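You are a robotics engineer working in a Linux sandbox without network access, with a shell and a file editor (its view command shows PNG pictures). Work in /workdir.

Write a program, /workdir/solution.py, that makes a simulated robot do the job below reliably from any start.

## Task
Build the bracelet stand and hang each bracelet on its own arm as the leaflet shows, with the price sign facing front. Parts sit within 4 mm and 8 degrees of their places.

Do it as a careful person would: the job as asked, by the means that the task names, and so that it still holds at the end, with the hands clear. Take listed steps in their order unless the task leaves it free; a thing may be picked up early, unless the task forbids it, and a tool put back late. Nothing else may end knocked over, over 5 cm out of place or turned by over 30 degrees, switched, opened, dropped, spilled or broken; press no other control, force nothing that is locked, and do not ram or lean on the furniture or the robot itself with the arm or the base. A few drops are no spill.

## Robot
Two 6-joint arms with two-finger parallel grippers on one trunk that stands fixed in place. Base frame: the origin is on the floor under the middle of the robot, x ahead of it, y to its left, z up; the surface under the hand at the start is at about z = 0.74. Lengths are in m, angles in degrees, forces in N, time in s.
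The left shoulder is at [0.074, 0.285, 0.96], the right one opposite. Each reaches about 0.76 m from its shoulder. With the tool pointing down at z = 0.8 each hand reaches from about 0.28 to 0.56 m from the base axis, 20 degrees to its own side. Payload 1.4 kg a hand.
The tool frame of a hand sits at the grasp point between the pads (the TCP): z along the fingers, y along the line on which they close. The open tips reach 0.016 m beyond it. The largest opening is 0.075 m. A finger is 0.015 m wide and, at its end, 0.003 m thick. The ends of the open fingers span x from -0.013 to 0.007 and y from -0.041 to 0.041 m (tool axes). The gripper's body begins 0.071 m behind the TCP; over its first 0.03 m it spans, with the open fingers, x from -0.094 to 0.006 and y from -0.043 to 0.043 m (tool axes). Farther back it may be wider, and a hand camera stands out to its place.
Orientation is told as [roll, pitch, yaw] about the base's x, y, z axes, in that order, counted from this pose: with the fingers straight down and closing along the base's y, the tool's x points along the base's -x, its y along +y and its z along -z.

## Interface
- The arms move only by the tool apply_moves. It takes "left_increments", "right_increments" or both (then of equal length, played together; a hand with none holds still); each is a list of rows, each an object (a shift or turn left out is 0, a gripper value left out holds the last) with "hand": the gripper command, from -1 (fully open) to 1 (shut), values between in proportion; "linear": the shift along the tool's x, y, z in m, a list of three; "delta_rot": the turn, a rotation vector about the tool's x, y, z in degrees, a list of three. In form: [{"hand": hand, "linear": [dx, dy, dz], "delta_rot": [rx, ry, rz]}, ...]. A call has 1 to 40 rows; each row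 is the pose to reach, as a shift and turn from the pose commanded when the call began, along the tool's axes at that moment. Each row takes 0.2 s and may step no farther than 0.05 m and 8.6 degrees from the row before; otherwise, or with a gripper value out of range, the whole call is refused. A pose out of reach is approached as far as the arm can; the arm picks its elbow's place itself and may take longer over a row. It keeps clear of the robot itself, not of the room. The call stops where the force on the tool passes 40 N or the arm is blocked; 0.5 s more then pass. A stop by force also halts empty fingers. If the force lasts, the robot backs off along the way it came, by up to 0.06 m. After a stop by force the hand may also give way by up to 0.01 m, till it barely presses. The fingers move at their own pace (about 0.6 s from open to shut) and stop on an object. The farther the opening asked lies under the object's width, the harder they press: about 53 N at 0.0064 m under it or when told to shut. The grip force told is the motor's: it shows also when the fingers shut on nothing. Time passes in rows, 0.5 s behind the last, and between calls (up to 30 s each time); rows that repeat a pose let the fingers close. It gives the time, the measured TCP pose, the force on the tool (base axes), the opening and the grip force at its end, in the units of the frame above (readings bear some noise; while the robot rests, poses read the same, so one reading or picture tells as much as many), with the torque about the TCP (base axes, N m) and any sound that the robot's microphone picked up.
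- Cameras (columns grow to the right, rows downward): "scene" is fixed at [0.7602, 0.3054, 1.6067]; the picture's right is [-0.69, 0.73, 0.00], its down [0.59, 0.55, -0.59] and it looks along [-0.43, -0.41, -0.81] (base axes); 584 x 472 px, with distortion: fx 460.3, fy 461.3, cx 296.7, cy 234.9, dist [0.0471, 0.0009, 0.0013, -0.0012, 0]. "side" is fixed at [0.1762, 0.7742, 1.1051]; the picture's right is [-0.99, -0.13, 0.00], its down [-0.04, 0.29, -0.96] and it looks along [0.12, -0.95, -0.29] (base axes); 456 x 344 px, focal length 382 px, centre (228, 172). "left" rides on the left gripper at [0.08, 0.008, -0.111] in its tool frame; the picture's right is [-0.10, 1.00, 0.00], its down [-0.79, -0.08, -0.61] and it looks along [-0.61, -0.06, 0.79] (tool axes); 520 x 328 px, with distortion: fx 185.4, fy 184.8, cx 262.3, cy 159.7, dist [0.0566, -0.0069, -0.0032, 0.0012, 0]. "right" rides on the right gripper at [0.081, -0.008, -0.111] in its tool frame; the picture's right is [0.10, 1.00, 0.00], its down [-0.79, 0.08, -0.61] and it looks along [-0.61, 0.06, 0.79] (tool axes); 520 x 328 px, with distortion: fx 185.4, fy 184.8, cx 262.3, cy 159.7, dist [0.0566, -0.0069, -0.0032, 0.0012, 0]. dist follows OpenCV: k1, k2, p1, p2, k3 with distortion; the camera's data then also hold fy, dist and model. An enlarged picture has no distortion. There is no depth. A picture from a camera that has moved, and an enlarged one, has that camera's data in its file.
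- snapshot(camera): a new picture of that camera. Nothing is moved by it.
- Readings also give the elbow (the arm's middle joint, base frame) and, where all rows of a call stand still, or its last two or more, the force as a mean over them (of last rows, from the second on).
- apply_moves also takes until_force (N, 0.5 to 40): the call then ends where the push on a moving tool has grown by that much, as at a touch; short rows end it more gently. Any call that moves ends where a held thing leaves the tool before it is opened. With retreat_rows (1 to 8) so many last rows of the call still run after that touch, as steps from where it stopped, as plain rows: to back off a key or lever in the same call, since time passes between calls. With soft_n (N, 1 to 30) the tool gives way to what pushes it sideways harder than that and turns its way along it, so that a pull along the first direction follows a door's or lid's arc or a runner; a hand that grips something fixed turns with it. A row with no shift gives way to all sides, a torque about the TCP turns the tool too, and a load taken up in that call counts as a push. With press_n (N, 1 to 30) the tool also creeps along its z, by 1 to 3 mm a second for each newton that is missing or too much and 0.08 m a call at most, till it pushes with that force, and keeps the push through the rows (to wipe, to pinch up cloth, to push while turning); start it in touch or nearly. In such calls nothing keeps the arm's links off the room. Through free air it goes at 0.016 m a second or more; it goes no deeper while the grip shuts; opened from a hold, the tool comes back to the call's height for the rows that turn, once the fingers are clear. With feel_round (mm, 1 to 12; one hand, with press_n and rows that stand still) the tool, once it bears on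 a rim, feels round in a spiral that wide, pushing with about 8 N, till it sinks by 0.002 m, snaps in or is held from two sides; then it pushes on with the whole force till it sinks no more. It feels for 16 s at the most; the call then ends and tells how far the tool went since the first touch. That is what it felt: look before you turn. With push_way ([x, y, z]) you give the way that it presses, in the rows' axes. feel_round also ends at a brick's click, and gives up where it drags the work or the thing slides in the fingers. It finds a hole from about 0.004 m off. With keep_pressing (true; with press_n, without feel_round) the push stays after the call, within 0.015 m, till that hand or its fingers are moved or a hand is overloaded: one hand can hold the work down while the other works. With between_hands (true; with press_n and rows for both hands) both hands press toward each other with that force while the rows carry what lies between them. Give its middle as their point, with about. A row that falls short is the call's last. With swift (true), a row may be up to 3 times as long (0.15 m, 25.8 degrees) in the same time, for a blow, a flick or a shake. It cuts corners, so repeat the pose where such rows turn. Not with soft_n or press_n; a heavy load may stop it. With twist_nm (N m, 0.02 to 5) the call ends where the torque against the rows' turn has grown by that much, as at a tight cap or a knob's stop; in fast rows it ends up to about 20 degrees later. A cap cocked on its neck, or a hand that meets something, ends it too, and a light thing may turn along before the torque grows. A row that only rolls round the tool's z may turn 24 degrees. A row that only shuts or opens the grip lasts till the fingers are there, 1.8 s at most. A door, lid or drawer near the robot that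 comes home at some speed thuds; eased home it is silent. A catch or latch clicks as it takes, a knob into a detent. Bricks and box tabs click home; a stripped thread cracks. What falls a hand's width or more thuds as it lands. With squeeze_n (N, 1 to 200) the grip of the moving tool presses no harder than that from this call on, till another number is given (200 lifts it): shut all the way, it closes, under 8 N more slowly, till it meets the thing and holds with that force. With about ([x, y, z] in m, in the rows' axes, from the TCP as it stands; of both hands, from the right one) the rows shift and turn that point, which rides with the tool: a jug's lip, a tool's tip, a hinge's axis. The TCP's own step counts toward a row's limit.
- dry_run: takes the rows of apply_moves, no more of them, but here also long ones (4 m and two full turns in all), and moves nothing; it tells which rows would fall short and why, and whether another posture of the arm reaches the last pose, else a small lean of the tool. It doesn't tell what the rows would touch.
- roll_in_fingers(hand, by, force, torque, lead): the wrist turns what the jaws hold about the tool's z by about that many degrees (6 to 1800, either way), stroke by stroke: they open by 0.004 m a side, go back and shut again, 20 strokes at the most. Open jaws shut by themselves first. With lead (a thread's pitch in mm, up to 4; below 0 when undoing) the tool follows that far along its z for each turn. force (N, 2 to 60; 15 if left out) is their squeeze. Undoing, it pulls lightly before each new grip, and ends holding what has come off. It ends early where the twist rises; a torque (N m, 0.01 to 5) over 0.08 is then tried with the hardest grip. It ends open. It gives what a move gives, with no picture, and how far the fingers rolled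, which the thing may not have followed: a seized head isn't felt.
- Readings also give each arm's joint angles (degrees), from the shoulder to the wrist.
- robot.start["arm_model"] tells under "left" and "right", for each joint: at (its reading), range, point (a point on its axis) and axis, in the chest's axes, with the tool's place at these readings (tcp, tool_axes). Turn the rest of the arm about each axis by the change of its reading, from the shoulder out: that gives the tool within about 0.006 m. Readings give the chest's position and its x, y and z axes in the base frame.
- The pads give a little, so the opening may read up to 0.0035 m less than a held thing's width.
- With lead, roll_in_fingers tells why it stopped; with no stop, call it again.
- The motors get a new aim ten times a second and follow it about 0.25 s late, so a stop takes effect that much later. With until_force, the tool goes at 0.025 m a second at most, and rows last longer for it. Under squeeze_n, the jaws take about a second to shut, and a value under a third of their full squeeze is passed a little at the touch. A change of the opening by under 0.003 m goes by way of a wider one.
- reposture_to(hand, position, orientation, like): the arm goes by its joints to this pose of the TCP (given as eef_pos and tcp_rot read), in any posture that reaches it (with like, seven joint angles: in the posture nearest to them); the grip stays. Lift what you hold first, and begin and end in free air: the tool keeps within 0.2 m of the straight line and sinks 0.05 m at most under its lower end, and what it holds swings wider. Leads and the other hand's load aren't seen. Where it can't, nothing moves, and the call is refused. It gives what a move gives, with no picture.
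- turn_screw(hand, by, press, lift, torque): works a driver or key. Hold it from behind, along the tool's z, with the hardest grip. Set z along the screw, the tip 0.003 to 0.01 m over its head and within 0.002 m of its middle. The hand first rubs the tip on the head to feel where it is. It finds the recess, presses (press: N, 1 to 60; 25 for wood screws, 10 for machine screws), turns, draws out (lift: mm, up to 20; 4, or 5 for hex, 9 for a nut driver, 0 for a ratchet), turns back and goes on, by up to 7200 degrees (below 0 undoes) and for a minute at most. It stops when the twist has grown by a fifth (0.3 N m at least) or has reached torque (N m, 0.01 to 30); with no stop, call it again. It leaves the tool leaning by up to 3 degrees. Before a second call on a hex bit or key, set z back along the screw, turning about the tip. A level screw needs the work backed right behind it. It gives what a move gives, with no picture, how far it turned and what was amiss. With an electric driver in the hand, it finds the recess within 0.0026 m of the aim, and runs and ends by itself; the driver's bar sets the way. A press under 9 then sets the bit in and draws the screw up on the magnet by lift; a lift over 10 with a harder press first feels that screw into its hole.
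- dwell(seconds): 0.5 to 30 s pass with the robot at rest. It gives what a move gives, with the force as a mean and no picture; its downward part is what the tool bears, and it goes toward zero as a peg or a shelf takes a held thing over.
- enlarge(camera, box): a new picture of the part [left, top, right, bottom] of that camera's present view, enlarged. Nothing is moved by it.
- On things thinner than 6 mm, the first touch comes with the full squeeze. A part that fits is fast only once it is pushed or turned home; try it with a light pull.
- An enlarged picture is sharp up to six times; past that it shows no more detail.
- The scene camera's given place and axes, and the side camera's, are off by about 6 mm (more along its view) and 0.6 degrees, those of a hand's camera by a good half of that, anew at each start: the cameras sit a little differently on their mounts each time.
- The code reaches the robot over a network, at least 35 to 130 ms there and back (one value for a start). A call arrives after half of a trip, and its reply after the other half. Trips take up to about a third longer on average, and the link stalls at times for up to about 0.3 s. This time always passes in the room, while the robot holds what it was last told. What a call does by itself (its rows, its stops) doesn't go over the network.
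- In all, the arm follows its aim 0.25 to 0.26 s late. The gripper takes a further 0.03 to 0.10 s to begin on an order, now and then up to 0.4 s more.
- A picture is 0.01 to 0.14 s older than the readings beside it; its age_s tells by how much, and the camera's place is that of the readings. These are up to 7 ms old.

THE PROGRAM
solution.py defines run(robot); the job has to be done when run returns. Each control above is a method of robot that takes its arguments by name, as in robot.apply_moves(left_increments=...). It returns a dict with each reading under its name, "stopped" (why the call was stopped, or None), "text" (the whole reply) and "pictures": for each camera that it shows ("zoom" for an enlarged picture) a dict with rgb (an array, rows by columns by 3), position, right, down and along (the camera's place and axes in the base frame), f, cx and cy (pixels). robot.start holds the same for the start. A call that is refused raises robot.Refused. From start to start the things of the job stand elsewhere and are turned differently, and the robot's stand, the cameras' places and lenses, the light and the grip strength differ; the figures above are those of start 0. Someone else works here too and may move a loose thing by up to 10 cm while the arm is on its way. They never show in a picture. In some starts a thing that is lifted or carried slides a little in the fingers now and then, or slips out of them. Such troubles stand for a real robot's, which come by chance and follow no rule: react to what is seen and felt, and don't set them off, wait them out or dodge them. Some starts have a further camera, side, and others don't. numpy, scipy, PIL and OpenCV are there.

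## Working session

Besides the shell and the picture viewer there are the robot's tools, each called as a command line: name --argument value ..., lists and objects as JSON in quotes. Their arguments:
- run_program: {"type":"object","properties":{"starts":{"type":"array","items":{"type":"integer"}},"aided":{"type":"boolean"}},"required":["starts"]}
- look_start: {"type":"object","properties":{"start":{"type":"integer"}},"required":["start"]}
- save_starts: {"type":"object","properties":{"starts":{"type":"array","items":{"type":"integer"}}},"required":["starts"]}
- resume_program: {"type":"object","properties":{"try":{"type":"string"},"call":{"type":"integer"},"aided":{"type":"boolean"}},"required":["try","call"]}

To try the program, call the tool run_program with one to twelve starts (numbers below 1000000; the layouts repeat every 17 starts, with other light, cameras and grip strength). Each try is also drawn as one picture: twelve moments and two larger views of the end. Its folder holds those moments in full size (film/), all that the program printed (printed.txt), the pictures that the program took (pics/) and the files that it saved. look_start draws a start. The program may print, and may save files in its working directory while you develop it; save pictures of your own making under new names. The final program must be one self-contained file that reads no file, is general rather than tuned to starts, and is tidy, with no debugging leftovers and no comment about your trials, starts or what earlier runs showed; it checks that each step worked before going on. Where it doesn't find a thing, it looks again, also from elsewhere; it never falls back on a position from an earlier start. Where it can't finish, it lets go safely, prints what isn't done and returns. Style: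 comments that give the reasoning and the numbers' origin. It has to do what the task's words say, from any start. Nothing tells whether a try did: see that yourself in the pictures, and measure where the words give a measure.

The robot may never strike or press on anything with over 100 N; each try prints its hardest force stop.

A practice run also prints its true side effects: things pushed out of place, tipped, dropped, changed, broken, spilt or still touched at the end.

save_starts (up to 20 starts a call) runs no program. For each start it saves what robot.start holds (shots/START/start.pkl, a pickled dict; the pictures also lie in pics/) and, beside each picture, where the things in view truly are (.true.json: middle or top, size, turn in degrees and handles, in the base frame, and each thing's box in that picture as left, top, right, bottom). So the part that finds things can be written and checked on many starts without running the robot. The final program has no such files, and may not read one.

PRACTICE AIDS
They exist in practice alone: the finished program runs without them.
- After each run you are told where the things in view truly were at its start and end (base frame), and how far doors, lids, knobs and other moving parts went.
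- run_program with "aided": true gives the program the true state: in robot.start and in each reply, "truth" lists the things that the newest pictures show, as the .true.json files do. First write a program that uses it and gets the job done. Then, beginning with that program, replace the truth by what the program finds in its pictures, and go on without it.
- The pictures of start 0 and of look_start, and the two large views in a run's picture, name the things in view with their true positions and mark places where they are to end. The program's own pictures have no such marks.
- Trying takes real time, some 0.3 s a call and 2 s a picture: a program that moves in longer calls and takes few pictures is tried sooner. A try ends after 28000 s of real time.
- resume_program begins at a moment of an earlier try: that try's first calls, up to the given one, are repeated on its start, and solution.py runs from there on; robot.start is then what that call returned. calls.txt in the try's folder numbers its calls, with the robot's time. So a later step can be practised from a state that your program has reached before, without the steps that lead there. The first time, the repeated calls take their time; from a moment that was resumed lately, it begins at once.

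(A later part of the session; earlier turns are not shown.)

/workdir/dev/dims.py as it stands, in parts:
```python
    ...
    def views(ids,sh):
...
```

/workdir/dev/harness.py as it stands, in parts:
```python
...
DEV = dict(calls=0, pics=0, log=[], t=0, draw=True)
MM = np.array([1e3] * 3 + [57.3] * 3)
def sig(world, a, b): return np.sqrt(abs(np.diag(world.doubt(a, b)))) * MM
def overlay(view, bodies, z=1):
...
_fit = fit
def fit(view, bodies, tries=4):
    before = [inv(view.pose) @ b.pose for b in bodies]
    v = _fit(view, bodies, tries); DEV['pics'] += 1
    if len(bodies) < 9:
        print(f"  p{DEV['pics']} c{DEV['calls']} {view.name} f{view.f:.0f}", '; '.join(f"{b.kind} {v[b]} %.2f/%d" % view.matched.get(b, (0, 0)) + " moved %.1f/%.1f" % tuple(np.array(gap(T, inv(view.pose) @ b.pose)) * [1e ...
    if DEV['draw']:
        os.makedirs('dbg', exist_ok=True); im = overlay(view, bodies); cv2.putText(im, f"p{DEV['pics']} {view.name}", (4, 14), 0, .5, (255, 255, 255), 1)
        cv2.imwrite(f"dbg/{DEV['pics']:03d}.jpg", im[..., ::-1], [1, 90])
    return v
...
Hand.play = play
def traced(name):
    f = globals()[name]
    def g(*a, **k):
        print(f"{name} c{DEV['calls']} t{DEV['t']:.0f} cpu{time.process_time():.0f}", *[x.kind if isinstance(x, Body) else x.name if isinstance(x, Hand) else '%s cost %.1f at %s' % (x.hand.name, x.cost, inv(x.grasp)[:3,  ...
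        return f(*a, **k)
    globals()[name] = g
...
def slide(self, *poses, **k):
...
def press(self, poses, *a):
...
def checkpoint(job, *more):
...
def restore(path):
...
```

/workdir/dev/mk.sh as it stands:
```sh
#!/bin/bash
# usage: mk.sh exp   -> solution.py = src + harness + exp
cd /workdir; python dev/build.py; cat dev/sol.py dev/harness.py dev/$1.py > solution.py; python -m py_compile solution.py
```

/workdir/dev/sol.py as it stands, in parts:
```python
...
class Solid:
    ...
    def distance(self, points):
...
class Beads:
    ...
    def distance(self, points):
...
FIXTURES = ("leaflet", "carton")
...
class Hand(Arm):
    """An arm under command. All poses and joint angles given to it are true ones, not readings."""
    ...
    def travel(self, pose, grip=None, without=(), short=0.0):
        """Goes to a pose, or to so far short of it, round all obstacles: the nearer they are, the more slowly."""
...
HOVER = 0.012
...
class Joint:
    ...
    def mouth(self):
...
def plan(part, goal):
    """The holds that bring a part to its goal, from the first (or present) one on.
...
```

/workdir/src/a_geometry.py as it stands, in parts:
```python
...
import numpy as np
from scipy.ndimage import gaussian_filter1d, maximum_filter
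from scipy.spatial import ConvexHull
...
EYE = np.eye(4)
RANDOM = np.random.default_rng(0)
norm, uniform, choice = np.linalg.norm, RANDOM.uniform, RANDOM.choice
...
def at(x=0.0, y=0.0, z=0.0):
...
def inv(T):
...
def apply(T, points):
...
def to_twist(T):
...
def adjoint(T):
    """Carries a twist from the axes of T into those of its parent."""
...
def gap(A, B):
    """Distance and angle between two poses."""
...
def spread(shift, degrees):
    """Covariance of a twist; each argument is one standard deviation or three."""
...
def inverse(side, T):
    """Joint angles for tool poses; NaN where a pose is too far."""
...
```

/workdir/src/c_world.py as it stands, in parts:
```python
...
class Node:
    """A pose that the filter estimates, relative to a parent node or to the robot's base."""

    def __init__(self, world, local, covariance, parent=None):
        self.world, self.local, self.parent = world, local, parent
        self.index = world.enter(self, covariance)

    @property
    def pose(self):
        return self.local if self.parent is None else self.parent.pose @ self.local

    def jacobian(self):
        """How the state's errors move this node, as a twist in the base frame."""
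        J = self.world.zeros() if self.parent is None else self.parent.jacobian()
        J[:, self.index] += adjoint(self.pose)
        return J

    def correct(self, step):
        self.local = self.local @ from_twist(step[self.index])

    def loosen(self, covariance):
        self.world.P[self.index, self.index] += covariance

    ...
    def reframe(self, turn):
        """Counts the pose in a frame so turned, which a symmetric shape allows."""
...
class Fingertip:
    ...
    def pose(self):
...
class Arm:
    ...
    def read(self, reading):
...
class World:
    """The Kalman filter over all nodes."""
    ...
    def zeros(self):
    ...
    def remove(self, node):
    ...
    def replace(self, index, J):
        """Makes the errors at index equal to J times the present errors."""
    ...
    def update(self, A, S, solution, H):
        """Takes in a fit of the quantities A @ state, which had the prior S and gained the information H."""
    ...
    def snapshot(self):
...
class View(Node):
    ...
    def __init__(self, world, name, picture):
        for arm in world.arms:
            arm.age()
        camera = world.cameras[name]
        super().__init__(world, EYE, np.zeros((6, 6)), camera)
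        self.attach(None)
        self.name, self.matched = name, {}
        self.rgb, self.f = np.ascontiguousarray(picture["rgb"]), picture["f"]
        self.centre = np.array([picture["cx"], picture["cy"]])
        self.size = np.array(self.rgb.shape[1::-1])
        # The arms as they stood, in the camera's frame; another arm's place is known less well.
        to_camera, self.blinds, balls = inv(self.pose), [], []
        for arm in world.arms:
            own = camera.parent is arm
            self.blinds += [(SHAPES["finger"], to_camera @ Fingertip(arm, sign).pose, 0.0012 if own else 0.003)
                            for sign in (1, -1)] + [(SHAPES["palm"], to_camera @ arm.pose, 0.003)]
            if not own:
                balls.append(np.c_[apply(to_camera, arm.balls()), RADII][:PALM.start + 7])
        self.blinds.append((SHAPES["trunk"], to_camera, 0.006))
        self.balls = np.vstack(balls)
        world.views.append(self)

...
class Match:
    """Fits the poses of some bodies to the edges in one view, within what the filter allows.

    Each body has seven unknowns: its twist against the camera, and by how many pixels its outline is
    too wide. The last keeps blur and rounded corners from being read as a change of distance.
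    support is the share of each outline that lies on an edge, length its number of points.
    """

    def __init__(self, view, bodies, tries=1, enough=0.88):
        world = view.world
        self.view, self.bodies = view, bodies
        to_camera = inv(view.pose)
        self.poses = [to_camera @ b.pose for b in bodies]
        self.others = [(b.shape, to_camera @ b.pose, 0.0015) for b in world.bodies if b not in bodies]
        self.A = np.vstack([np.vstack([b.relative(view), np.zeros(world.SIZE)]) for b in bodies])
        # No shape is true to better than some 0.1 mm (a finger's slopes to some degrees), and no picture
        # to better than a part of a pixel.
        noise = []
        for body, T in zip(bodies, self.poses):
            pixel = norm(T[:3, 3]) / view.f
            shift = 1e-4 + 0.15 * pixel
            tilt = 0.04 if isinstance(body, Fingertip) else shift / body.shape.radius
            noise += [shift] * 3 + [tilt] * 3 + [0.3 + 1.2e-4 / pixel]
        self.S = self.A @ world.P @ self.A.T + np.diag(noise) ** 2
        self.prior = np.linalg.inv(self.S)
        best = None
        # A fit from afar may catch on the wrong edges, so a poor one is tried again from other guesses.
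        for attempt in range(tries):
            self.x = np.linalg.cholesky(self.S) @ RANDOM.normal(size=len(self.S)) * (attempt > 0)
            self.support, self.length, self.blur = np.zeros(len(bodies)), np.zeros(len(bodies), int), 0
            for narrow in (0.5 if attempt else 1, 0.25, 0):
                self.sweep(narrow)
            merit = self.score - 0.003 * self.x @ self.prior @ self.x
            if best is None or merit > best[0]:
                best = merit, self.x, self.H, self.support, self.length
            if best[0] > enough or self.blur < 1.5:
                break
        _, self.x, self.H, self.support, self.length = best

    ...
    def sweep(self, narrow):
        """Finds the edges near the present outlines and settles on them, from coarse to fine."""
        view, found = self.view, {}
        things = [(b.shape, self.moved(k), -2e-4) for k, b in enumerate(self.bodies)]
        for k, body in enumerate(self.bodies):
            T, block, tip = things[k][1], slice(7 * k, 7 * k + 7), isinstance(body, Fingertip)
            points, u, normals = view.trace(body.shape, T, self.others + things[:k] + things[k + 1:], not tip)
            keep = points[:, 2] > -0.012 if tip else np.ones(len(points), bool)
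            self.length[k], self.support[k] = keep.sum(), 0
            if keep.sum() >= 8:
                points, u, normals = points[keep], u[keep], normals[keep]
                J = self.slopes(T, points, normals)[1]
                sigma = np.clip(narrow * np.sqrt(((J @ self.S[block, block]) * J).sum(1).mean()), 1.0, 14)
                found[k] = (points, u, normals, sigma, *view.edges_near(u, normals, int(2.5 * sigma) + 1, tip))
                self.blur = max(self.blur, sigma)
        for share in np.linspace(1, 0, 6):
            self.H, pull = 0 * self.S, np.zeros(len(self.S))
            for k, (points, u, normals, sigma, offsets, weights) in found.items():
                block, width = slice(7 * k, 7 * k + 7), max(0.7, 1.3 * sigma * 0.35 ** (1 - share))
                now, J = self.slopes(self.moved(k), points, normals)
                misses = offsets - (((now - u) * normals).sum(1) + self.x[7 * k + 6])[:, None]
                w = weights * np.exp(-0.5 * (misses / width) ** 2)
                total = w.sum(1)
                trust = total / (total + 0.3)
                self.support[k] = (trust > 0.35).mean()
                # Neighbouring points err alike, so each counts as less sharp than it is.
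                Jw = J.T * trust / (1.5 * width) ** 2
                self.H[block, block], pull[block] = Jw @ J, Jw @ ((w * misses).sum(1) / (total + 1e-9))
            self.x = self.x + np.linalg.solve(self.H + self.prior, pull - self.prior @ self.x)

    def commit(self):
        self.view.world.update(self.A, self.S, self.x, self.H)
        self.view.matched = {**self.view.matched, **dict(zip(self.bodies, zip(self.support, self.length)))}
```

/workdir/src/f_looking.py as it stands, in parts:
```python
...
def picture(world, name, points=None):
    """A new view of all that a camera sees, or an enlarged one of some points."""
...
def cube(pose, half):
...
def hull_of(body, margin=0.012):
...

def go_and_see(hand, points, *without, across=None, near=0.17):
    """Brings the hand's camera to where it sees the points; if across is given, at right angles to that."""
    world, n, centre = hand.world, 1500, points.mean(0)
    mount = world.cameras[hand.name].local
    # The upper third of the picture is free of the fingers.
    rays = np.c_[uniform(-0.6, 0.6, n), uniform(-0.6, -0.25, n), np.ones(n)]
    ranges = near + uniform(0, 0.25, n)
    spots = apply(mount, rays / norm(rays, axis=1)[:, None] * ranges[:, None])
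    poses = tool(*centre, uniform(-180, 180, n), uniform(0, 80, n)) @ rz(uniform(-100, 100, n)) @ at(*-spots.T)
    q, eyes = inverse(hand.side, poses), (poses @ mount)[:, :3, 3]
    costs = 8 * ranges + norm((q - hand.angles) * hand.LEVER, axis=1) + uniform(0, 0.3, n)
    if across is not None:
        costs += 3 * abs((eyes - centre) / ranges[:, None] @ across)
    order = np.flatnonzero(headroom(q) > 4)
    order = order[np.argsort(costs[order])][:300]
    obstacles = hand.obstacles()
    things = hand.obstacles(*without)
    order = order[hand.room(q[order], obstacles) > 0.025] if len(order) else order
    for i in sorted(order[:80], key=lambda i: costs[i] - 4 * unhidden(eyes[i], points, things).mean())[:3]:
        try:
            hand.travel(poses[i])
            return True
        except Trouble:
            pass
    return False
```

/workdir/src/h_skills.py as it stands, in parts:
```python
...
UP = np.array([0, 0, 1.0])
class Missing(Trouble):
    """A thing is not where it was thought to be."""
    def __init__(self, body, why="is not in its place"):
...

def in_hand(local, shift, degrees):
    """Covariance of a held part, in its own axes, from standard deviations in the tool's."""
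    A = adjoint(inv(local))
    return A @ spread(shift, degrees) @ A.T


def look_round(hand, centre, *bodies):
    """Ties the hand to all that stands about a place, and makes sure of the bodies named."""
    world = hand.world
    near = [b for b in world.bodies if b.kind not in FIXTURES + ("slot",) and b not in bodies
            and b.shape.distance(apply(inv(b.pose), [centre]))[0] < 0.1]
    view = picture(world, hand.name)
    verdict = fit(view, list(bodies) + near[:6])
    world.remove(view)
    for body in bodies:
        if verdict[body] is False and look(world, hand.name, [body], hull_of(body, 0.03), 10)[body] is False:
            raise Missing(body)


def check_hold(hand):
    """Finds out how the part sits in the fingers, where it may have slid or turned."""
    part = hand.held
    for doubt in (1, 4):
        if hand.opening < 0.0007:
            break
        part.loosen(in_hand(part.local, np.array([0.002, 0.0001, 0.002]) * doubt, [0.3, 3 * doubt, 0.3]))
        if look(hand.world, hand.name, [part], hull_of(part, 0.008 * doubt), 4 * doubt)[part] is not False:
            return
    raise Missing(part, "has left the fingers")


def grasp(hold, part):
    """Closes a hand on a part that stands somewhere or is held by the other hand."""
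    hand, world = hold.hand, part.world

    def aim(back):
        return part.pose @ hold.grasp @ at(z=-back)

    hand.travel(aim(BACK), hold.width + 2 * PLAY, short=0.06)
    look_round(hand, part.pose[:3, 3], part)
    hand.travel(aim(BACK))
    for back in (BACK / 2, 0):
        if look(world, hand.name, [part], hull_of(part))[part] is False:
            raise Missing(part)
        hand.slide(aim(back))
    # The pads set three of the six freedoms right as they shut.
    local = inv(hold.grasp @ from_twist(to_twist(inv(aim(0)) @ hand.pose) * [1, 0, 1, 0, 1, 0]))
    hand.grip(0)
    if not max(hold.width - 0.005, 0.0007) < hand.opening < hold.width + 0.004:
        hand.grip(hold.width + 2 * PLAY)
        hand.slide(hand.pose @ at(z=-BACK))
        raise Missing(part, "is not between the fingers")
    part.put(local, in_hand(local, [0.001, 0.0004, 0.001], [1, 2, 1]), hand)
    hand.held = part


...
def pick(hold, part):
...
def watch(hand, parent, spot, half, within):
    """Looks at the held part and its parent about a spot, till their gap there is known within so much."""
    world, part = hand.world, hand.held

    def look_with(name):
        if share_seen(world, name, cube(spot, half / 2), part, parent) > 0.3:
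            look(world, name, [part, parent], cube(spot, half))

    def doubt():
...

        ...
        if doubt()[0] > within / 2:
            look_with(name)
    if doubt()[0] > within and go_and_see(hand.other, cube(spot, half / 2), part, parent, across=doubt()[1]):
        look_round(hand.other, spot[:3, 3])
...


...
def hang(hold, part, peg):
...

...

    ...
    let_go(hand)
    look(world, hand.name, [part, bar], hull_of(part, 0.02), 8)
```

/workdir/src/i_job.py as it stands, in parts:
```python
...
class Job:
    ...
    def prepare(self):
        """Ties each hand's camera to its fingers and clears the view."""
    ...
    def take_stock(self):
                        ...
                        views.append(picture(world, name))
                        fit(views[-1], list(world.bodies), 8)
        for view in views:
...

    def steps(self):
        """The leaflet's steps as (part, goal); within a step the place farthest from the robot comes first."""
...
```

View /workdir/v/a.png

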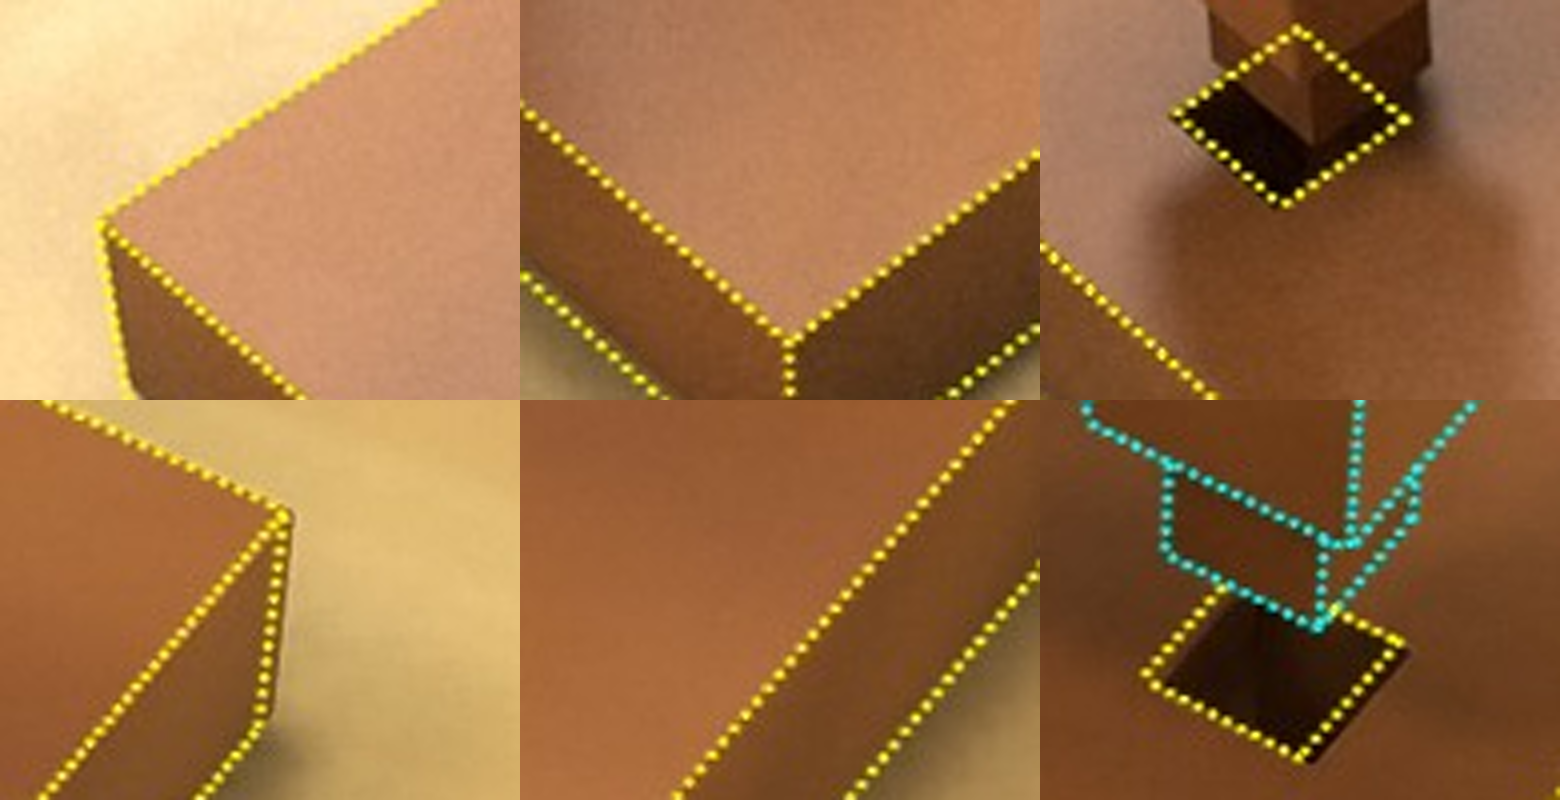

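```bash
cd /workdir; python - <<'E'
p='src/c_world.py'; s=open(p).read()
s=s.replace("super().__init__(world, EYE, np.zeros((6, 6)), camera)","super().__init__(world, EYE, spread(0.0001, 0.015), camera)")
s=s.replace("shift = 1e-4 + 0.15 * pixel","shift = 1e-4 + 0.3 * pixel")
s=s.replace('''    support is the share of each outline that lies on an edge, length its number of points.
''','''    support is the share of each outline that lies on an edge, length its number of points. weakest is
    that share among the points that tell of one motion, for the worst motion: a post that has slid along
    itself still has most of its outline on edges, but not its ends.
''')
s=s.replace("def __init__(self, view, bodies, tries=1, enough=0.88):","def __init__(self, view, bodies, tries=1, enough=0.85):")
s=s.replace('''            self.support, self.length, self.blur = np.zeros(len(bodies)), np.zeros(len(bodies), int), 0
''','''            self.support, self.weakest, self.length = np.zeros((3, len(bodies)))
            self.blur = 0
''')
s=s.replace("best = merit, self.x, self.H, self.support, self.length","best = merit, self.x, self.H, self.support, self.weakest, self.length")
s=s.replace("_, self.x, self.H, self.support, self.length = best","_, self.x, self.H, self.support, self.weakest, self.length = best")
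s=s.replace('''    @property
    def score(self):
        return self.support @ self.length / (self.length.sum() + 4)
''','''    @property
    def quality(self):
        return 0.6 * self.support + 0.4 * self.weakest

    @property
    def score(self):
        return self.quality @ self.length / (self.length.sum() + 4)
''')
s=s.replace("self.length[k], self.support[k] = keep.sum(), 0","self.length[k], self.support[k], self.weakest[k] = keep.sum(), 0, 0")
s=s.replace('''                self.support[k] = (trust > 0.35).mean()
''','''                if not share:
                    self.rate(k, J[:, :6], trust > 0.35)
''')
s=s.replace('''    def commit(self):''','''    def rate(self, k, J, on):
        # Two points' worth of trust is given to every motion, so that one which barely shows doesn't count.
        scale = self.view.f / norm(apply(self.poses[k], [self.bodies[k].shape.middle]))
        floor = 2 * np.diag(np.repeat([scale, scale * self.bodies[k].shape.radius], 3) ** 2)
        self.support[k] = on.mean()
        self.weakest[k] = eigh(J[on].T @ J[on] + floor, J.T @ J + floor, eigvals_only=True)[0]

    def commit(self):''')
s=s.replace("zip(self.support, self.length)","zip(self.support, self.weakest, self.length)")
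open(p,'w').write(s)
p='src/a_geometry.py'; s=open(p).read()
s=s.replace("from scipy.ndimage","from scipy.linalg import eigh\nfrom scipy.ndimage")
open(p,'w').write(s)

p='src/f_looking.py'; s=open(p).read()
a=s.index('def fit('); b=s.index('def go_and_see')
s=s[:a]+'''def in_hand(local, shift, degrees):
    """Covariance of a held part, in its own axes, from standard deviations in the tool's."""
    A = adjoint(inv(local))
    return A @ spread(shift, degrees) @ A.T


def second_fit(view, body):
    """Matches a body that fits poorly, also as if it had shifted: between the pads, or by a nudge."""
    world, best = view.world, Match(view, [body], 4)
    for size in (0.3, 1):
        if best.quality[0] < 0.8:
            before = world.snapshot()
            body.loosen(size ** 2 * (in_hand(body.local, [0.012, 0.001, 0.012], [1.5, 10, 1.5])
                                     if body.parent in world.arms else spread(0.005, 3)))
            match = Match(view, [body], int(20 * size))
            if match.quality[0] > max(best.quality[0] + 0.07, 0.7) and match.length[0] > 0.6 * best.length[0]:
                best = match
            else:
                world.restore(before)
    good = best.support[0] > 0.58 and best.weakest[0] > 0.25
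    if good:
        best.commit()
    return bool(good)


def fit(view, bodies, extras=()):
    """Matches bodies, and extras where they fit. Tells for each body: True, False, or None if it is unseen."""
    verdict, together = dict.fromkeys(bodies), [*bodies, *extras]
    while together:
        match = Match(view, together, 4)
        good = [b for b, quality in zip(together, match.quality) if quality > (0.8 if b in bodies else 0.7)]
        verdict.update({b: b in good for b, n in zip(together, match.length) if n >= 16 and b in bodies})
        if good == together:
            match.commit()
            break
        together = good
    return {b: second_fit(view, b) if seen is False else seen for b, seen in verdict.items()}


def look(world, name, bodies, points=None, extras=()):
    view = picture(world, name, points)
    verdict = fit(view, bodies, extras)
    world.remove(view)
    return verdict


'''+s[b:]
open(p,'w').write(s)

p='src/h_skills.py'; s=open(p).read()
a=s.index('def in_hand('); b=s.index('def grasp(')
s=s[:a]+'''def look_round(hand, centre, *bodies):
    """Ties the hand to all that stands about a place, and makes sure of the bodies named."""
    world = hand.world
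    near = [b for b in world.bodies if b.kind not in FIXTURES + ("slot",) and b not in bodies
            and b.shape.distance(apply(inv(b.pose), [centre]))[0] < 0.1]
    for body, seen in look(world, hand.name, bodies, extras=near[:6]).items():
        if seen is False and look(world, hand.name, [body], hull_of(body, 0.03))[body] is False:
            raise Missing(body)


def check_hold(hand):
    """Finds out how the part sits in the fingers, where it may have slid or turned."""
    part = hand.held
    part.loosen(in_hand(part.local, [0.001, 0.0001, 0.001], [0.2, 1, 0.2]))
    if hand.opening < 0.0007 or look(hand.world, hand.name, [part], hull_of(part, 0.02))[part] is False:
        raise Missing(part, "has left the fingers")


'''+s[b:]
s=s.replace("hull_of(part, 0.02), 8)","hull_of(part, 0.02))")
open(p,'w').write(s)
p='src/i_job.py'; s=open(p).read()
s=s.replace("fit(views[-1], list(world.bodies), 8)","match = Match(views[-1], list(world.bodies), 8)\n                        if match.score > 0.6:\n                            match.commit()")
open(p,'w').write(s)

p='dev/harness.py'; s=open(p).read()
a=s.index('def fit(view'); b=s.index('def traced')
s=s[:a]+'''def fit(view, bodies, extras=()):
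    before = [inv(view.pose) @ b.pose for b in bodies]
    v = _fit(view, bodies, extras); DEV['pics'] += 1
    print(f"  p{DEV['pics']} c{DEV['calls']} {view.name} f{view.f:.0f}", '; '.join(f"{b.kind} {v[b]} %.2f/%.2f/%d" % view.matched.get(b, (0, 0, 0)) + " moved %.1f/%.1f" % tuple(np.array(gap(T, inv(view.pose) @ b.pose)) * [1e3, 1]) for b, T in zip(bodies, before)), '+%d/%d' % (sum(b in view.matched for b in extras), len(extras)) if extras else '')
    os.makedirs('dbg', exist_ok=True); im = overlay(view, [*bodies, *extras]); cv2.putText(im, f"p{DEV['pics']} {view.name}", (4, 14), 0, .5, (255, 255, 255), 1)
    cv2.imwrite(f"dbg/{DEV['pics']:03d}.jpg", im[..., ::-1], [1, 90])
    return v
_call = World.call
def call(self, control, **a):
    r = _call(self, control, **a); DEV['calls'] += 1; DEV['reply'] = r; DEV['t'] = r.get('t', DEV['t'])
    extra = [l for l in r['text'].split('\\n') if not l.startswith(('t:', 'left_', 'right_', 'chest', 'left joints', 'right joints'))]
    if extra and control != 'enlarge': print('  >>', DEV['calls'], control, extra)
    return r
World.call = call
_play = Hand.play
def play(self, poses, grip=None, **o):
    q0 = self.q; _play(self, poses, grip, **o)
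    if len(poses) > 4:
        Q = inverse(self.side, np.array(poses))
        DEV['log'].append(dict(side=self.side, aims=Q, q0=q0, q=self.q, wrench=self.wrench, call=DEV['calls'], held=self.held and (self.held.kind, self.held.local), leads=self.leads.copy()))
        pickle.dump(DEV['log'], open('log.pkl', 'wb'))
Hand.play = play
'''+s[b:]
open(p,'w').write(s)
E
cat > dev/exp4.py <<'E'
def run(robot):
    DEV['robot']=robot
    job=Job(robot); W=job.world; job.prepare(); job.take_stock(); steps=job.steps()
    part,joint=steps[0]
    hold=plan(part,joint)[0]; hand=hold.hand; pick(hold,part); hold=plan(part,joint)[0]
    part.reframe(inv(hold.poses[-1]) @ joint.pose()); depth=joint.depth; parent=joint.parent
    aim=lambda h,x=0,y=0: at(x,y)@joint.pose(h) @ inv(part.local)
    off=lambda: to_twist(inv(joint.mouth) @ part.pose @ joint.tip)*MM
    hand.travel(aim(depth + HOVER+.01), short=0.05); check_hold(hand); look_round(hand, joint.mouth[:3, 3], parent, part)
    hand.travel(aim(depth + HOVER+.012))
    for k in range(4):
        hand.slide(aim(depth+.036,*RANDOM.normal(0,.003,2))); hand.slide(aim(depth+.024,*RANDOM.normal(0,.002,2)),step=.002); hand.slide(aim(depth+.012),step=.002)
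    watch(hand, parent, joint.mouth @ at(z=HOVER / 2), 0.02, 0.0004); print('OFF',off(),sig(W,part,parent))
    checkpoint(job,hand,part,joint)
    hand.slide(aim(depth+.001),step=.002); print('OFF',off())
    watch(hand, parent, joint.mouth @ at(z=.004), 0.02, 0.0001); print('SEEN',off())
    hand.slide(aim(depth-.004),step=.002); print('OFF',off())
    watch(hand, parent, joint.mouth @ at(z=.004), 0.02, 0.0001); print('SEEN',off())
    for f in (2,4,6,9):
        hand.press([aim(depth-.008)]*5,np.outer(np.linspace(f/2,f,5),-UP),joint.mouth[:3,3]); print(f,'OFF',off())
        look(W,'scene',[part,parent],cube(joint.mouth,.02)); print('SEEN',off())
        if off()[2]<-5: break
E
sed -i 's/    if doubt()\[0\] > within and go_and_see/    if doubt()[0] > max(within, .0003) and go_and_see/' src/h_skills.py; bash dev/mk.sh exp4
```

```text
(no output)
```

run_program --starts '[3,4,9,10]'

```text
start 3: the program ran to its end; ended at 200 s after 83 calls; force stops 0; side effects: w stand post tall is still touched; picture: runs/019_start3/film.png
truly, at the start (base frame, m): stand base middle [0.349, -0.124, 0.753], turned -96.0 degrees; short post middle [0.666, -0.324, 0.785], turned -137.0 degrees; linen bracelet bar middle [0.399, 0.131, 0.756], turned -90.0 degrees; medium post middle [0.469, -0.301, 0.818], turned -97.0 degrees; linen bracelet bar middle [0.451, 0.212, 0.756], turned 92.0 degrees; tall post middle [0.451, -0.44, 0.846], turned -97.0 degrees; linen bracelet bar middle [0.517, 0.218, 0.756], turned -88.0 degrees; red stone bracelet middle [0.258, -0.402, 0.786], turned -87.0 degrees; orange stone bracelet middle [0.268, 0.095, 0.786], turned -80.0 degrees; green stone bracelet middle [0.259, 0.149, 0.786], turned -80.0 degrees;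 black stone bracelet middle [0.253, -0.292, 0.786], turned -87.0 degrees; blue stone bracelet middle [0.255, -0.347, 0.786], turned -87.0 degrees; pink stone bracelet middle [0.278, 0.038, 0.786], turned -80.0 degrees; bracelet price sign middle [0.398, -0.322, 0.779], turned -97.0 degrees; ring cone middle [0.595, -0.289, 0.776], turned -142.0 degrees; bracelet holder middle [0.268, 0.094, 0.754], turned -80.0 degrees
truly, at the end (base frame, m): stand base middle [0.349, -0.124, 0.753], turned -96.0 degrees; short post middle [0.666, -0.324, 0.785], turned -137.0 degrees; linen bracelet bar middle [0.399, 0.131, 0.756], turned -90.0 degrees; medium post middle [0.469, -0.301, 0.818], turned -97.0 degrees; linen bracelet bar middle [0.451, 0.212, 0.756], turned 92.0 degrees; tall post middle [0.454, -0.134, 0.859], turned -96.0 degrees; linen bracelet bar middle [0.517, 0.218, 0.756], turned -88.0 degrees; red stone bracelet middle [0.258, -0.402, 0.786], turned -87.0 degrees; orange stone bracelet middle [0.268, 0.095, 0.786], turned -80.0 degrees; green stone bracelet middle [0.259, 0.149, 0.786], turned -80.0 degrees; black stone bracelet middle [0.253, -0.292, 0.786], turned -87.0 degrees; blue stone bracelet middle [0.255, -0.347, 0.786], turned -87.0 degrees; pink stone bracelet middle [0.278, 0.038, 0.786], turned -80.0 degrees; bracelet price sign middle [0.398, -0.322, 0.779], turned -97.0 degrees; ring cone middle [0.595, -0.289, 0.776], turned -142.0 degrees; leaflet middle [0.705, 0.042, 0.873], turned -92.0 degrees
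6] w 23.2
  slide c58 miss [ 0.5   0.1  -0.04] 0.2 deg F [-0.1 -0.1 -0.2] w 23.2
  slide c59 miss [ 0.02  0.63 -0.27] 0.3 deg F [-0.7 -0.8 -1.2] w 23.2
  slide c60 miss [-1.18  0.31 -2.  ] 0.3 deg F [ 0.  -0.5 -0.6] w 23.2
  slide c61 miss [-2.69 -1.14 -1.08] 0.6 deg F [-1.4  0.2 -0.4] w 23.2
  slide c62 miss [1.19 1.5  2.49] 0.3 deg F [-0.3  0.5 -0.5] w 23.2
  p7 c63 right f995 tall post True 0.99/0.98/209 moved 0.3/0.7; base True 0.94/0.67/166 moved 3.1/0.3 
  p8 c64 scene f3022 tall post True 0.98/0.95/225 moved 3.4/1.2; base True 0.85/0.73/357 moved 19.8/1.6 
  p9 c65 side f2835 tall post True 0.99/0.97/134 moved 3.6/0.2; base True 0.95/0.84/198 moved 16.5/1.7 
go_and_see c65 t170 cpu10 left tall post base
  p10 c67 left f191  +2/2
  p11 c68 left f695 tall post True 0.95/0.88/350 moved 1.0/0.9; base True 0.96/0.75/313 moved 1.0/0.7 
OFF [-0.69  0.22 12.95 -0.01  0.67  1.21] [0.36 0.34 0.4  0.18 0.16 0.16]
checkpoint 68 t 179.8
  slide c69 miss [ 0.36 -0.53  0.08] 0.2 deg F [ 0.6  1.  -0.4] w 23.2
OFF [ 0.49  0.41  1.08  0.24 -0.02  0.  ]
  p12 c70 right f886 tall post True 0.99/0.96/202 moved 0.2/0.1; base True 0.98/0.76/145 moved 1.3/0.4 
  p13 c71 scene f3022 tall post True 0.90/0.79/242 moved 1.0/0.2; base True 0.86/0.66/342 moved 16.3/1.9 
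  p14 c72 side f2835 tall post True 0.99/0.97/136 moved 0.8/0.2; base True 0.94/0.82/194 moved 13.6/1.8 
  p15 c73 left f695 tall post True 0.98/0.97/369 moved 0.5/0.2; base True 0.98/0.90/222 moved 7.1/0.2 
go_and_see c73 t183 cpu11 left tall post base
  p16 c75 left f191  +2/2
  p17 c76 left f932 tall post True 0.95/0.86/265 moved 1.0/0.8; base True 0.85/0.78/224 moved 0.5/0.4 
SEEN [-0.96  0.39  0.57  0.18 -0.06 -0.96]
  slide c77 miss [ 1.07  2.03 -0.03] 0.4 deg F [-0.7 -1.1 -2.1] w 23.2
OFF [-2.12  0.87 -4.04  0.24  0.11  0.25]
  p18 c78 right f847 tall post True 0.98/0.94/179 moved 0.1/0.1; base True 0.94/0.65/143 moved 0.1/0.2 
  p19 c79 scene f2990 tall post True 0.98/0.96/218 moved 1.9/0.4; base True 0.79/0.68/330 moved 2.0/0.6 
  p20 c80 side f2835 tall post True 1.00/1.00/127 moved 0.7/0.1; base True 0.94/0.86/199 moved 0.6/0.0 
  p21 c81 left f934 tall post True 0.98/0.91/248 moved 1.2/0.2; base True 0.85/0.76/195 moved 0.7/0.1 
SEEN [-1.59  1.08 -4.06  0.5   0.26  0.22]
  press c82 miss [2.29 1.22 0.9 ] 0.3 deg
2 OFF [-1.45  2.14 -7.08  0.13  0.16 -0.18]
  p22 c83 scene f2990 tall post True 0.98/0.95/214 moved 1.3/0.2; base True 0.83/0.72/334 moved 0.8/0.1 
SEEN [-0.98  1.45 -7.26  0.13  0.16 -0.05]

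start 4: the program ran to its end; ended at 186 s after 79 calls; force stops 0; side effects: w stand post tall is still touched; picture: runs/019_start4/film.png
truly, at the start (base frame, m): stand base middle [0.373, -0.04, 0.753], turned -98.0 degrees; short post middle [0.592, -0.12, 0.785], turned 94.0 degrees; linen bracelet bar middle [0.423, 0.193, 0.756], turned -88.0 degrees; medium post middle [0.553, -0.271, 0.818], turned -103.0 degrees; linen bracelet bar middle [0.492, 0.222, 0.756], turned -82.0 degrees; tall post middle [0.521, -0.407, 0.846], turned -103.0 degrees; linen bracelet bar middle [0.591, 0.087, 0.756], turned -88.0 degrees; red stone bracelet middle [0.336, -0.367, 0.786], turned -68.0 degrees; orange stone bracelet middle [0.319, 0.223, 0.786], turned -70.0 degrees; green stone bracelet middle [0.3, 0.275, 0.786], turned -70.0 degrees; black stone bracelet middle [0.294, -0.265, 0.786], turned -68.0 degrees; blue stone bracelet middle [0.315, -0.316, 0.786], turned -68.0 degrees; pink stone bracelet middle [0.338, 0.169, 0.786], turned -70.0 degrees; bracelet price sign middle [0.48, -0.284, 0.779], turned -103.0 degrees; ring cone middle [0.64, -0.279, 0.776], turned 77.0 degrees; bracelet holder middle [0.319, 0.222, 0.754], turned -70.0 degrees
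truly, at the end (base frame, m): stand base middle [0.373, -0.04, 0.753], turned -98.0 degrees; short post middle [0.592, -0.12, 0.785], turned 94.0 degrees; linen bracelet bar middle [0.423, 0.193, 0.756], turned -88.0 degrees; medium post middle [0.553, -0.271, 0.818], turned -103.0 degrees; linen bracelet bar middle [0.492, 0.222, 0.756], turned -82.0 degrees; tall post middle [0.477, -0.057, 0.855], turned -98.0 degrees; linen bracelet bar middle [0.591, 0.087, 0.756], turned -88.0 degrees; red stone bracelet middle [0.336, -0.367, 0.786], turned -68.0 degrees; orange stone bracelet middle [0.319, 0.223, 0.786], turned -70.0 degrees; green stone bracelet middle [0.3, 0.275, 0.786], turned -70.0 degrees; black stone bracelet middle [0.294, -0.265, 0.786], turned -68.0 degrees; blue stone bracelet middle [0.315, -0.316, 0.786], turned -68.0 degrees; pink stone bracelet middle [0.338, 0.169, 0.786], turned -70.0 degrees; bracelet price sign middle [0.48, -0.284, 0.779], turned -103.0 degrees; ring cone middle [0.64, -0.279, 0.776], turned 77.0 degrees; bracelet holder middle [0.319, 0.222, 0.754], turned -70.0 degrees
.4] w 23.3
  slide c54 miss [-0.86  0.47 -1.65] 0.4 deg F [ 1.4 -0.9 -0.8] w 23.3
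  slide c55 miss [-2.03 -1.2  -3.16] 0.4 deg F [ 0.1 -0.5  0.1] w 23.3
  slide c56 miss [-1.49 -0.73 -2.88] 0.4 deg F [-1.1 -0.1 -1. ] w 23.3
  slide c57 miss [ 0.14 -0.03  1.67] 0.2 deg F [ 0.6  0.9 -0.1] w 23.3
  slide c58 miss [-3.08  0.1  -3.8 ] 0.6 deg F [ 1.7  0.7 -0.3] w 23.3
  slide c59 miss [-1.15 -0.08 -2.29] 0.3 deg F [0.4 0.3 0.1] w 23.3
  slide c60 miss [-1.45 -0.21 -1.14] 0.4 deg F [ 1.   0.5 -0.7] w 23.3
  slide c61 miss [-1.67 -0.14 -2.81] 0.5 deg F [ 2.4  1.2 -0.4] w 23.3
  slide c62 miss [-0.65 -0.88 -0.71] 0.3 deg F [ 0.6  0.  -1.2] w 23.3
  p7 c63 right f919 tall post True 1.00/1.00/199 moved 0.1/0.9; base True 0.96/0.74/161 moved 1.2/0.5 
  p8 c64 scene f2802 tall post True 1.00/0.98/224 moved 3.4/0.2; base True 0.74/0.63/436 moved 1.2/0.2 
  p9 c65 side f2835 tall post True 0.99/0.96/146 moved 2.5/0.6; base True 0.83/0.60/210 moved 3.2/0.4 
OFF [ 0.99  0.   10.06 -0.39 -0.38 -0.53] [0.22 0.23 0.3  0.16 0.16 0.19]
checkpoint 65 t 166.2
  slide c66 miss [-1.35 -1.2  -0.46] 0.3 deg F [0.3 0.5 0.1] w 23.3
OFF [ 1.37 -1.16  0.53 -0.16 -0.08 -0.24]
  p10 c67 right f841 tall post True 1.00/1.00/196 moved 0.1/0.0; base True 0.99/0.80/145 moved 0.5/0.2 
  p11 c68 scene f2829 tall post True 0.99/0.97/230 moved 0.7/0.2; base True 0.76/0.70/442 moved 0.5/0.1 
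  p12 c69 side f2835 tall post True 0.98/0.95/144 moved 0.7/0.1; base True 0.82/0.55/193 moved 2.1/0.2 
go_and_see c69 t170 cpu12 left tall post base
  p13 c71 left f191  +1/2
  p14 c72 left f711 tall post True 0.98/0.95/256 moved 0.7/0.5; base True 1.00/0.97/213 moved 3.4/0.3 
SEEN [-1.31 -0.25 -0.   -0.2  -0.04  0.37]
  slide c73 miss [1.64 2.23 1.22] 0.3 deg F [ 0.9  1.1 -1. ] w 23.3
OFF [-2.44  1.29 -2.77  0.15  0.29  0.06]
  p15 c74 right f840 tall post True 0.99/0.98/176 moved 0.1/0.1; base True 0.95/0.65/145 moved 1.0/0.4 
  p16 c75 scene f2802 tall post True 0.98/0.89/137 moved 0.8/0.2; base True 0.91/0.80/371 moved 0.7/0.8 
  p17 c76 side f2835 tall post True 0.98/0.94/143 moved 1.0/0.2; base True 0.82/0.50/199 moved 1.0/0.2 
  p18 c77 left f712 tall post True 0.99/0.96/245 moved 0.7/0.2; base True 0.94/0.75/268 moved 0.6/0.3 
SEEN [-1.86  1.46 -2.32  0.94  0.36 -0.23]
  press c78 miss [ 1.35  2.27 -1.71] 0.3 deg
2 OFF [-2.44  1.04 -9.68  0.07  0.33  0.05]
  p19 c79 scene f2802 tall post True 0.98/0.90/125 moved 1.0/0.2; base True 0.91/0.79/377 moved 0.9/0.3 
SEEN [-1.08  1.92 -9.49  0.27  0.3  -0.14]

start 9: the program ran to its end; ended at 185 s after 81 calls; force stops 0; side effects: w stand post tall is still touched; picture: runs/019_start9/film.png
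truly, at the start (base frame, m): stand base middle [0.388, -0.011, 0.753], turned -79.0 degrees; short post middle [0.426, -0.277, 0.785], turned 124.0 degrees; linen bracelet bar middle [0.426, 0.267, 0.756], turned -93.0 degrees; medium post middle [0.604, -0.212, 0.818], turned -108.0 degrees; linen bracelet bar middle [0.497, 0.271, 0.756], turned -101.0 degrees; tall post middle [0.561, -0.345, 0.846], turned -108.0 degrees; linen bracelet bar middle [0.591, 0.128, 0.756], turned 79.0 degrees; red stone bracelet middle [0.307, -0.32, 0.786], turned -69.0 degrees; orange stone bracelet middle [0.331, 0.227, 0.786], turned -96.0 degrees; green stone bracelet middle [0.337, 0.282, 0.786], turned -96.0 degrees; black stone bracelet middle [0.267, -0.217, 0.786], turned -69.0 degrees; blue stone bracelet middle [0.287, -0.269, 0.786], turned -69.0 degrees; pink stone bracelet middle [0.325, 0.17, 0.786], turned -96.0 degrees; bracelet price sign middle [0.53, -0.219, 0.779], turned -108.0 degrees; ring cone middle [0.394, -0.374, 0.776], turned -26.0 degrees; bracelet holder middle [0.331, 0.226, 0.754], turned -96.0 degrees
truly, at the end (base frame, m): stand base middle [0.388, -0.011, 0.753], turned -79.0 degrees; short post middle [0.426, -0.277, 0.785], turned 124.0 degrees; linen bracelet bar middle [0.426, 0.267, 0.756], turned -93.0 degrees; medium post middle [0.604, -0.212, 0.818], turned -108.0 degrees; linen bracelet bar middle [0.497, 0.271, 0.756], turned -101.0 degrees; tall post middle [0.498, 0.011, 0.866], turned -79.0 degrees; linen bracelet bar middle [0.591, 0.128, 0.756], turned 79.0 degrees; red stone bracelet middle [0.307, -0.32, 0.786], turned -69.0 degrees; orange stone bracelet middle [0.331, 0.227, 0.786], turned -96.0 degrees; green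 stone bracelet middle [0.337, 0.282, 0.786], turned -96.0 degrees; black stone bracelet middle [0.267, -0.217, 0.786], turned -69.0 degrees; blue stone bracelet middle [0.287, -0.269, 0.786], turned -69.0 degrees; pink stone bracelet middle [0.325, 0.17, 0.786], turned -96.0 degrees; bracelet price sign middle [0.53, -0.219, 0.779], turned -108.0 degrees; ring cone middle [0.394, -0.374, 0.776], turned -26.0 degrees; bracelet holder middle [0.331, 0.226, 0.754], turned -96.0 degrees
0.9  1.8 -0.9] w 23.2
  slide c60 miss [-1.64 -0.84 -3.64] 0.6 deg F [2.  1.6 0.7] w 23.2
  slide c61 miss [-0.86 -0.49 -0.12] 0.2 deg F [ 1.1  1.7 -0.1] w 23.2
  slide c62 miss [-0.2  -0.82 -2.51] 0.3 deg F [1.9 1.9 0.7] w 23.2
  p7 c63 right f1133 tall post True 0.97/0.90/272 moved 1.9/0.9; base True 0.96/0.74/147 moved 3.8/0.3 
  p8 c64 scene f3000 tall post True 0.97/0.95/194 moved 4.4/1.3; base True 0.98/0.97/390 moved 1.4/1.0 
  p9 c65 side f2835 tall post True 0.99/0.97/166 moved 5.6/0.9; base True 0.98/0.95/232 moved 2.1/0.2 
OFF [ 0.6  -2.28  8.17  1.46 -0.01 -0.52] [0.27 0.27 0.33 0.22 0.15 0.18]
checkpoint 65 t 165.8
  slide c66 miss [0.09 0.83 1.83] 0.2 deg F [-0.4 -0.3 -0.1] w 23.2
OFF [-0.8   0.23  2.83  0.15  0.15 -0.05]
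  p10 c67 right f1121 tall post True 0.99/0.97/273 moved 2.5/0.7; base True 0.92/0.63/150 moved 3.1/0.5 
  p11 c68 scene f3000 tall post True 0.99/0.98/187 moved 4.0/0.8; base True 0.97/0.96/376 moved 0.5/0.3 
  p12 c69 side f2835 tall post True 0.97/0.90/170 moved 4.2/0.4; base True 0.99/0.96/248 moved 1.1/0.1 
SEEN [1.17 0.19 2.92 0.44 0.08 0.26]
  slide c70 miss [5.79 3.92 4.61] 1.3 deg F [-1.   0.9 -0.6] w 23.2
OFF [-2.77  6.38  0.67  1.14  0.55  0.06]
  p13 c71 right f1133 tall post True 0.98/0.93/273 moved 1.5/0.4; base True 0.99/0.96/135 moved 2.6/0.5 
  p14 c72 scene f3000 tall post True 0.99/0.99/200 moved 2.5/0.7; base True 0.99/0.97/364 moved 0.6/0.2 
  p15 c73 side f2835 tall post True 0.96/0.93/163 moved 1.5/0.3; base True 0.98/0.97/252 moved 0.7/0.1 
SEEN [-6.09  7.    1.51  1.58  1.13  0.1 ]
  press c74 miss [5.29 4.74 7.78] 1.3 deg
2 OFF [-3.68  6.   -0.17  1.13  0.6   0.05]
  p16 c75 scene f3000 tall post True 0.99/0.99/186 moved 0.4/0.2; base True 0.99/0.99/362 moved 0.3/0.1 
SEEN [-3.3   6.29 -0.05  1.37  0.47  0.21]
  press c76 miss [5.4  4.36 8.04] 1.3 deg
4 OFF [-3.28  6.03  0.1   1.16  0.61  0.  ]
  p17 c77 scene f3000 tall post True 0.99/0.97/184 moved 0.3/0.1; base True 0.99/0.99/363 moved 0.2/0.1 
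SEEN [-3.18  6.36  0.13  1.27  0.65 -0.04]
  press c78 miss [5.77 4.46 7.93] 1.4 deg
6 OFF [-3.32  6.41 -0.    1.28  0.67 -0.07]
  p18 c79 scene f3000 tall post True 0.99/0.91/184 moved 0.1/0.0; base True 1.00/1.00/363 moved 0.1/0.1 
SEEN [-3.24  6.56  0.05  1.36  0.67 -0.06]
  press c80 miss [5.87 4.73 7.81] 1.4 deg
9 OFF [-3.56  6.56 -0.12  1.25  0.67  0.  ]
  p19 c81 scene f3000 tall post True 0.99/0.98/183 moved 0.3/0.0; base True 0.99/0.96/364 moved 0.1/0.0 
SEEN [-3.37  6.66 -0.1   1.3   0.63  0.05]

start 10: the program crashed; ended at 133 s after 50 calls; force stops 0; side effects: w stand post tall is still touched; picture: runs/019_start10/film.png
truly, at the start (base frame, m): stand base middle [0.423, -0.02, 0.753], turned -86.0 degrees; short post middle [0.25, -0.251, 0.785], turned -147.0 degrees; linen bracelet bar middle [0.397, 0.252, 0.756], turned -84.0 degrees; medium post middle [0.54, -0.276, 0.818], turned -113.0 degrees; linen bracelet bar middle [0.466, 0.242, 0.756], turned -84.0 degrees; tall post middle [0.485, -0.404, 0.846], turned -113.0 degrees; linen bracelet bar middle [0.552, 0.208, 0.756], turned 70.0 degrees; red stone bracelet middle [0.325, -0.304, 0.786], turned -89.0 degrees; orange stone bracelet middle [0.28, 0.235, 0.786], turned -98.0 degrees; green stone bracelet middle [0.288, 0.289, 0.786], turned -98.0 degrees; black stone bracelet middle [0.324, -0.194, 0.786], turned -89.0 degrees; blue stone bracelet middle [0.325, -0.249, 0.786], turned -89.0 degrees; pink stone bracelet middle [0.272, 0.178, 0.786], turned -98.0 degrees; bracelet price sign middle [0.466, -0.276, 0.779], turned -113.0 degrees; ring cone middle [0.441, -0.231, 0.776], turned 105.0 degrees; bracelet holder middle [0.28, 0.233, 0.754], turned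 -98.0 degrees
truly, at the end (base frame, m): stand base middle [0.423, -0.02, 0.753], turned -86.0 degrees; short post middle [0.25, -0.251, 0.785], turned -147.0 degrees; linen bracelet bar middle [0.397, 0.252, 0.756], turned -84.0 degrees; medium post middle [0.54, -0.276, 0.818], turned -113.0 degrees; linen bracelet bar middle [0.466, 0.242, 0.756], turned -84.0 degrees; tall post middle [0.528, -0.015, 0.89], turned -86.0 degrees; linen bracelet bar middle [0.552, 0.208, 0.756], turned 70.0 degrees; red stone bracelet middle [0.325, -0.304, 0.786], turned -89.0 degrees; orange stone bracelet middle [0.28, 0.235, 0.786], turned -98.0 degrees; green stone bracelet middle [0.288, 0.289, 0.786], turned -98.0 degrees; black stone bracelet middle [0.324, -0.194, 0.786], turned -89.0 degrees; blue stone bracelet middle [0.325, -0.249, 0.786], turned -89.0 degrees; pink stone bracelet middle [0.272, 0.178, 0.786], turned -98.0 degrees; bracelet price sign middle [0.466, -0.276, 0.779], turned -113.0 degrees; ring cone middle [0.441, -0.231, 0.776], turned 105.0 degrees; leaflet middle [0.731, 0.253, 0.873], turned -87.0 degrees
pick c36 t92 cpu9 right cost 0.3 at [ 74.8    0.   140.81] tall post
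  p1 c38 right f191 tall post True 0.99/0.94/89 moved 4.6/0.7 +1/1
  p2 c40 right f296 tall post True 0.99/0.96/166 moved 3.8/0.6 
  slide c41 miss [ 0.23 -0.36  0.37] 0.1 deg F [-0.8 -0.2  0.5] w 38.5
  p3 c42 right f278 tall post True 0.99/0.97/176 moved 0.6/0.2 
  slide c43 miss [0.65 0.29 2.89] 0.6 deg F [-0.8  0.2  0.1] w 38.5
  slide c45 miss [-6.61  1.73 -8.09] 1.4 deg F [ 0.2  0.1 -0.7] w 23.3
  p4 c46 right f242 tall post True 0.99/0.96/171 moved 1.9/0.7 
  p5 c48 right f243 tall post True 0.99/0.95/173 moved 2.7/0.5 
  p6 c49 right f191 base None 0.00/0.00/0 moved 0.0/0.0; tall post True 0.98/0.91/140 moved 0.1/0.1 
Traceback (most recent call last):
  File "solution.py", line 1973, in run
    hand.slide(aim(depth+.036,*RANDOM.normal(0,.003,2))); hand.slide(aim(depth+.024,*RANDOM.normal(0,.002,2)),step=.002); hand.slide(aim(depth+.012),step=.002)
    ~~~~~~~~~~^^^^^^^^^^^^^^^^^^^^^^^^^^^^^^^^^^^^^^^^^^
  File "solution.py", line 1939, in slide
    _slide(self, *poses, **k)
    ~~~~~~^^^^^^^^^^^^^^^^^^^
  File "solution.py", line 1238, in slide
    self.drive(self.reach(np.vstack([line(a, b, step) for a, b in zip((self.pose,) + poses, poses)])))
               ~~~~~~~~~~^^^^^^^^^^^^^^^^^^^^^^^^^^^^^^^^^^^^^^^^^^^^^^^^^^^^^^^^^^^^^^^^^^^^^^^^^^^^
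  File "solution.py", line 1233, in reach
    raise Trouble(f"{self.name} arm: pose out of reach")
<run_path>.Trouble: right arm: pose out of reach
```

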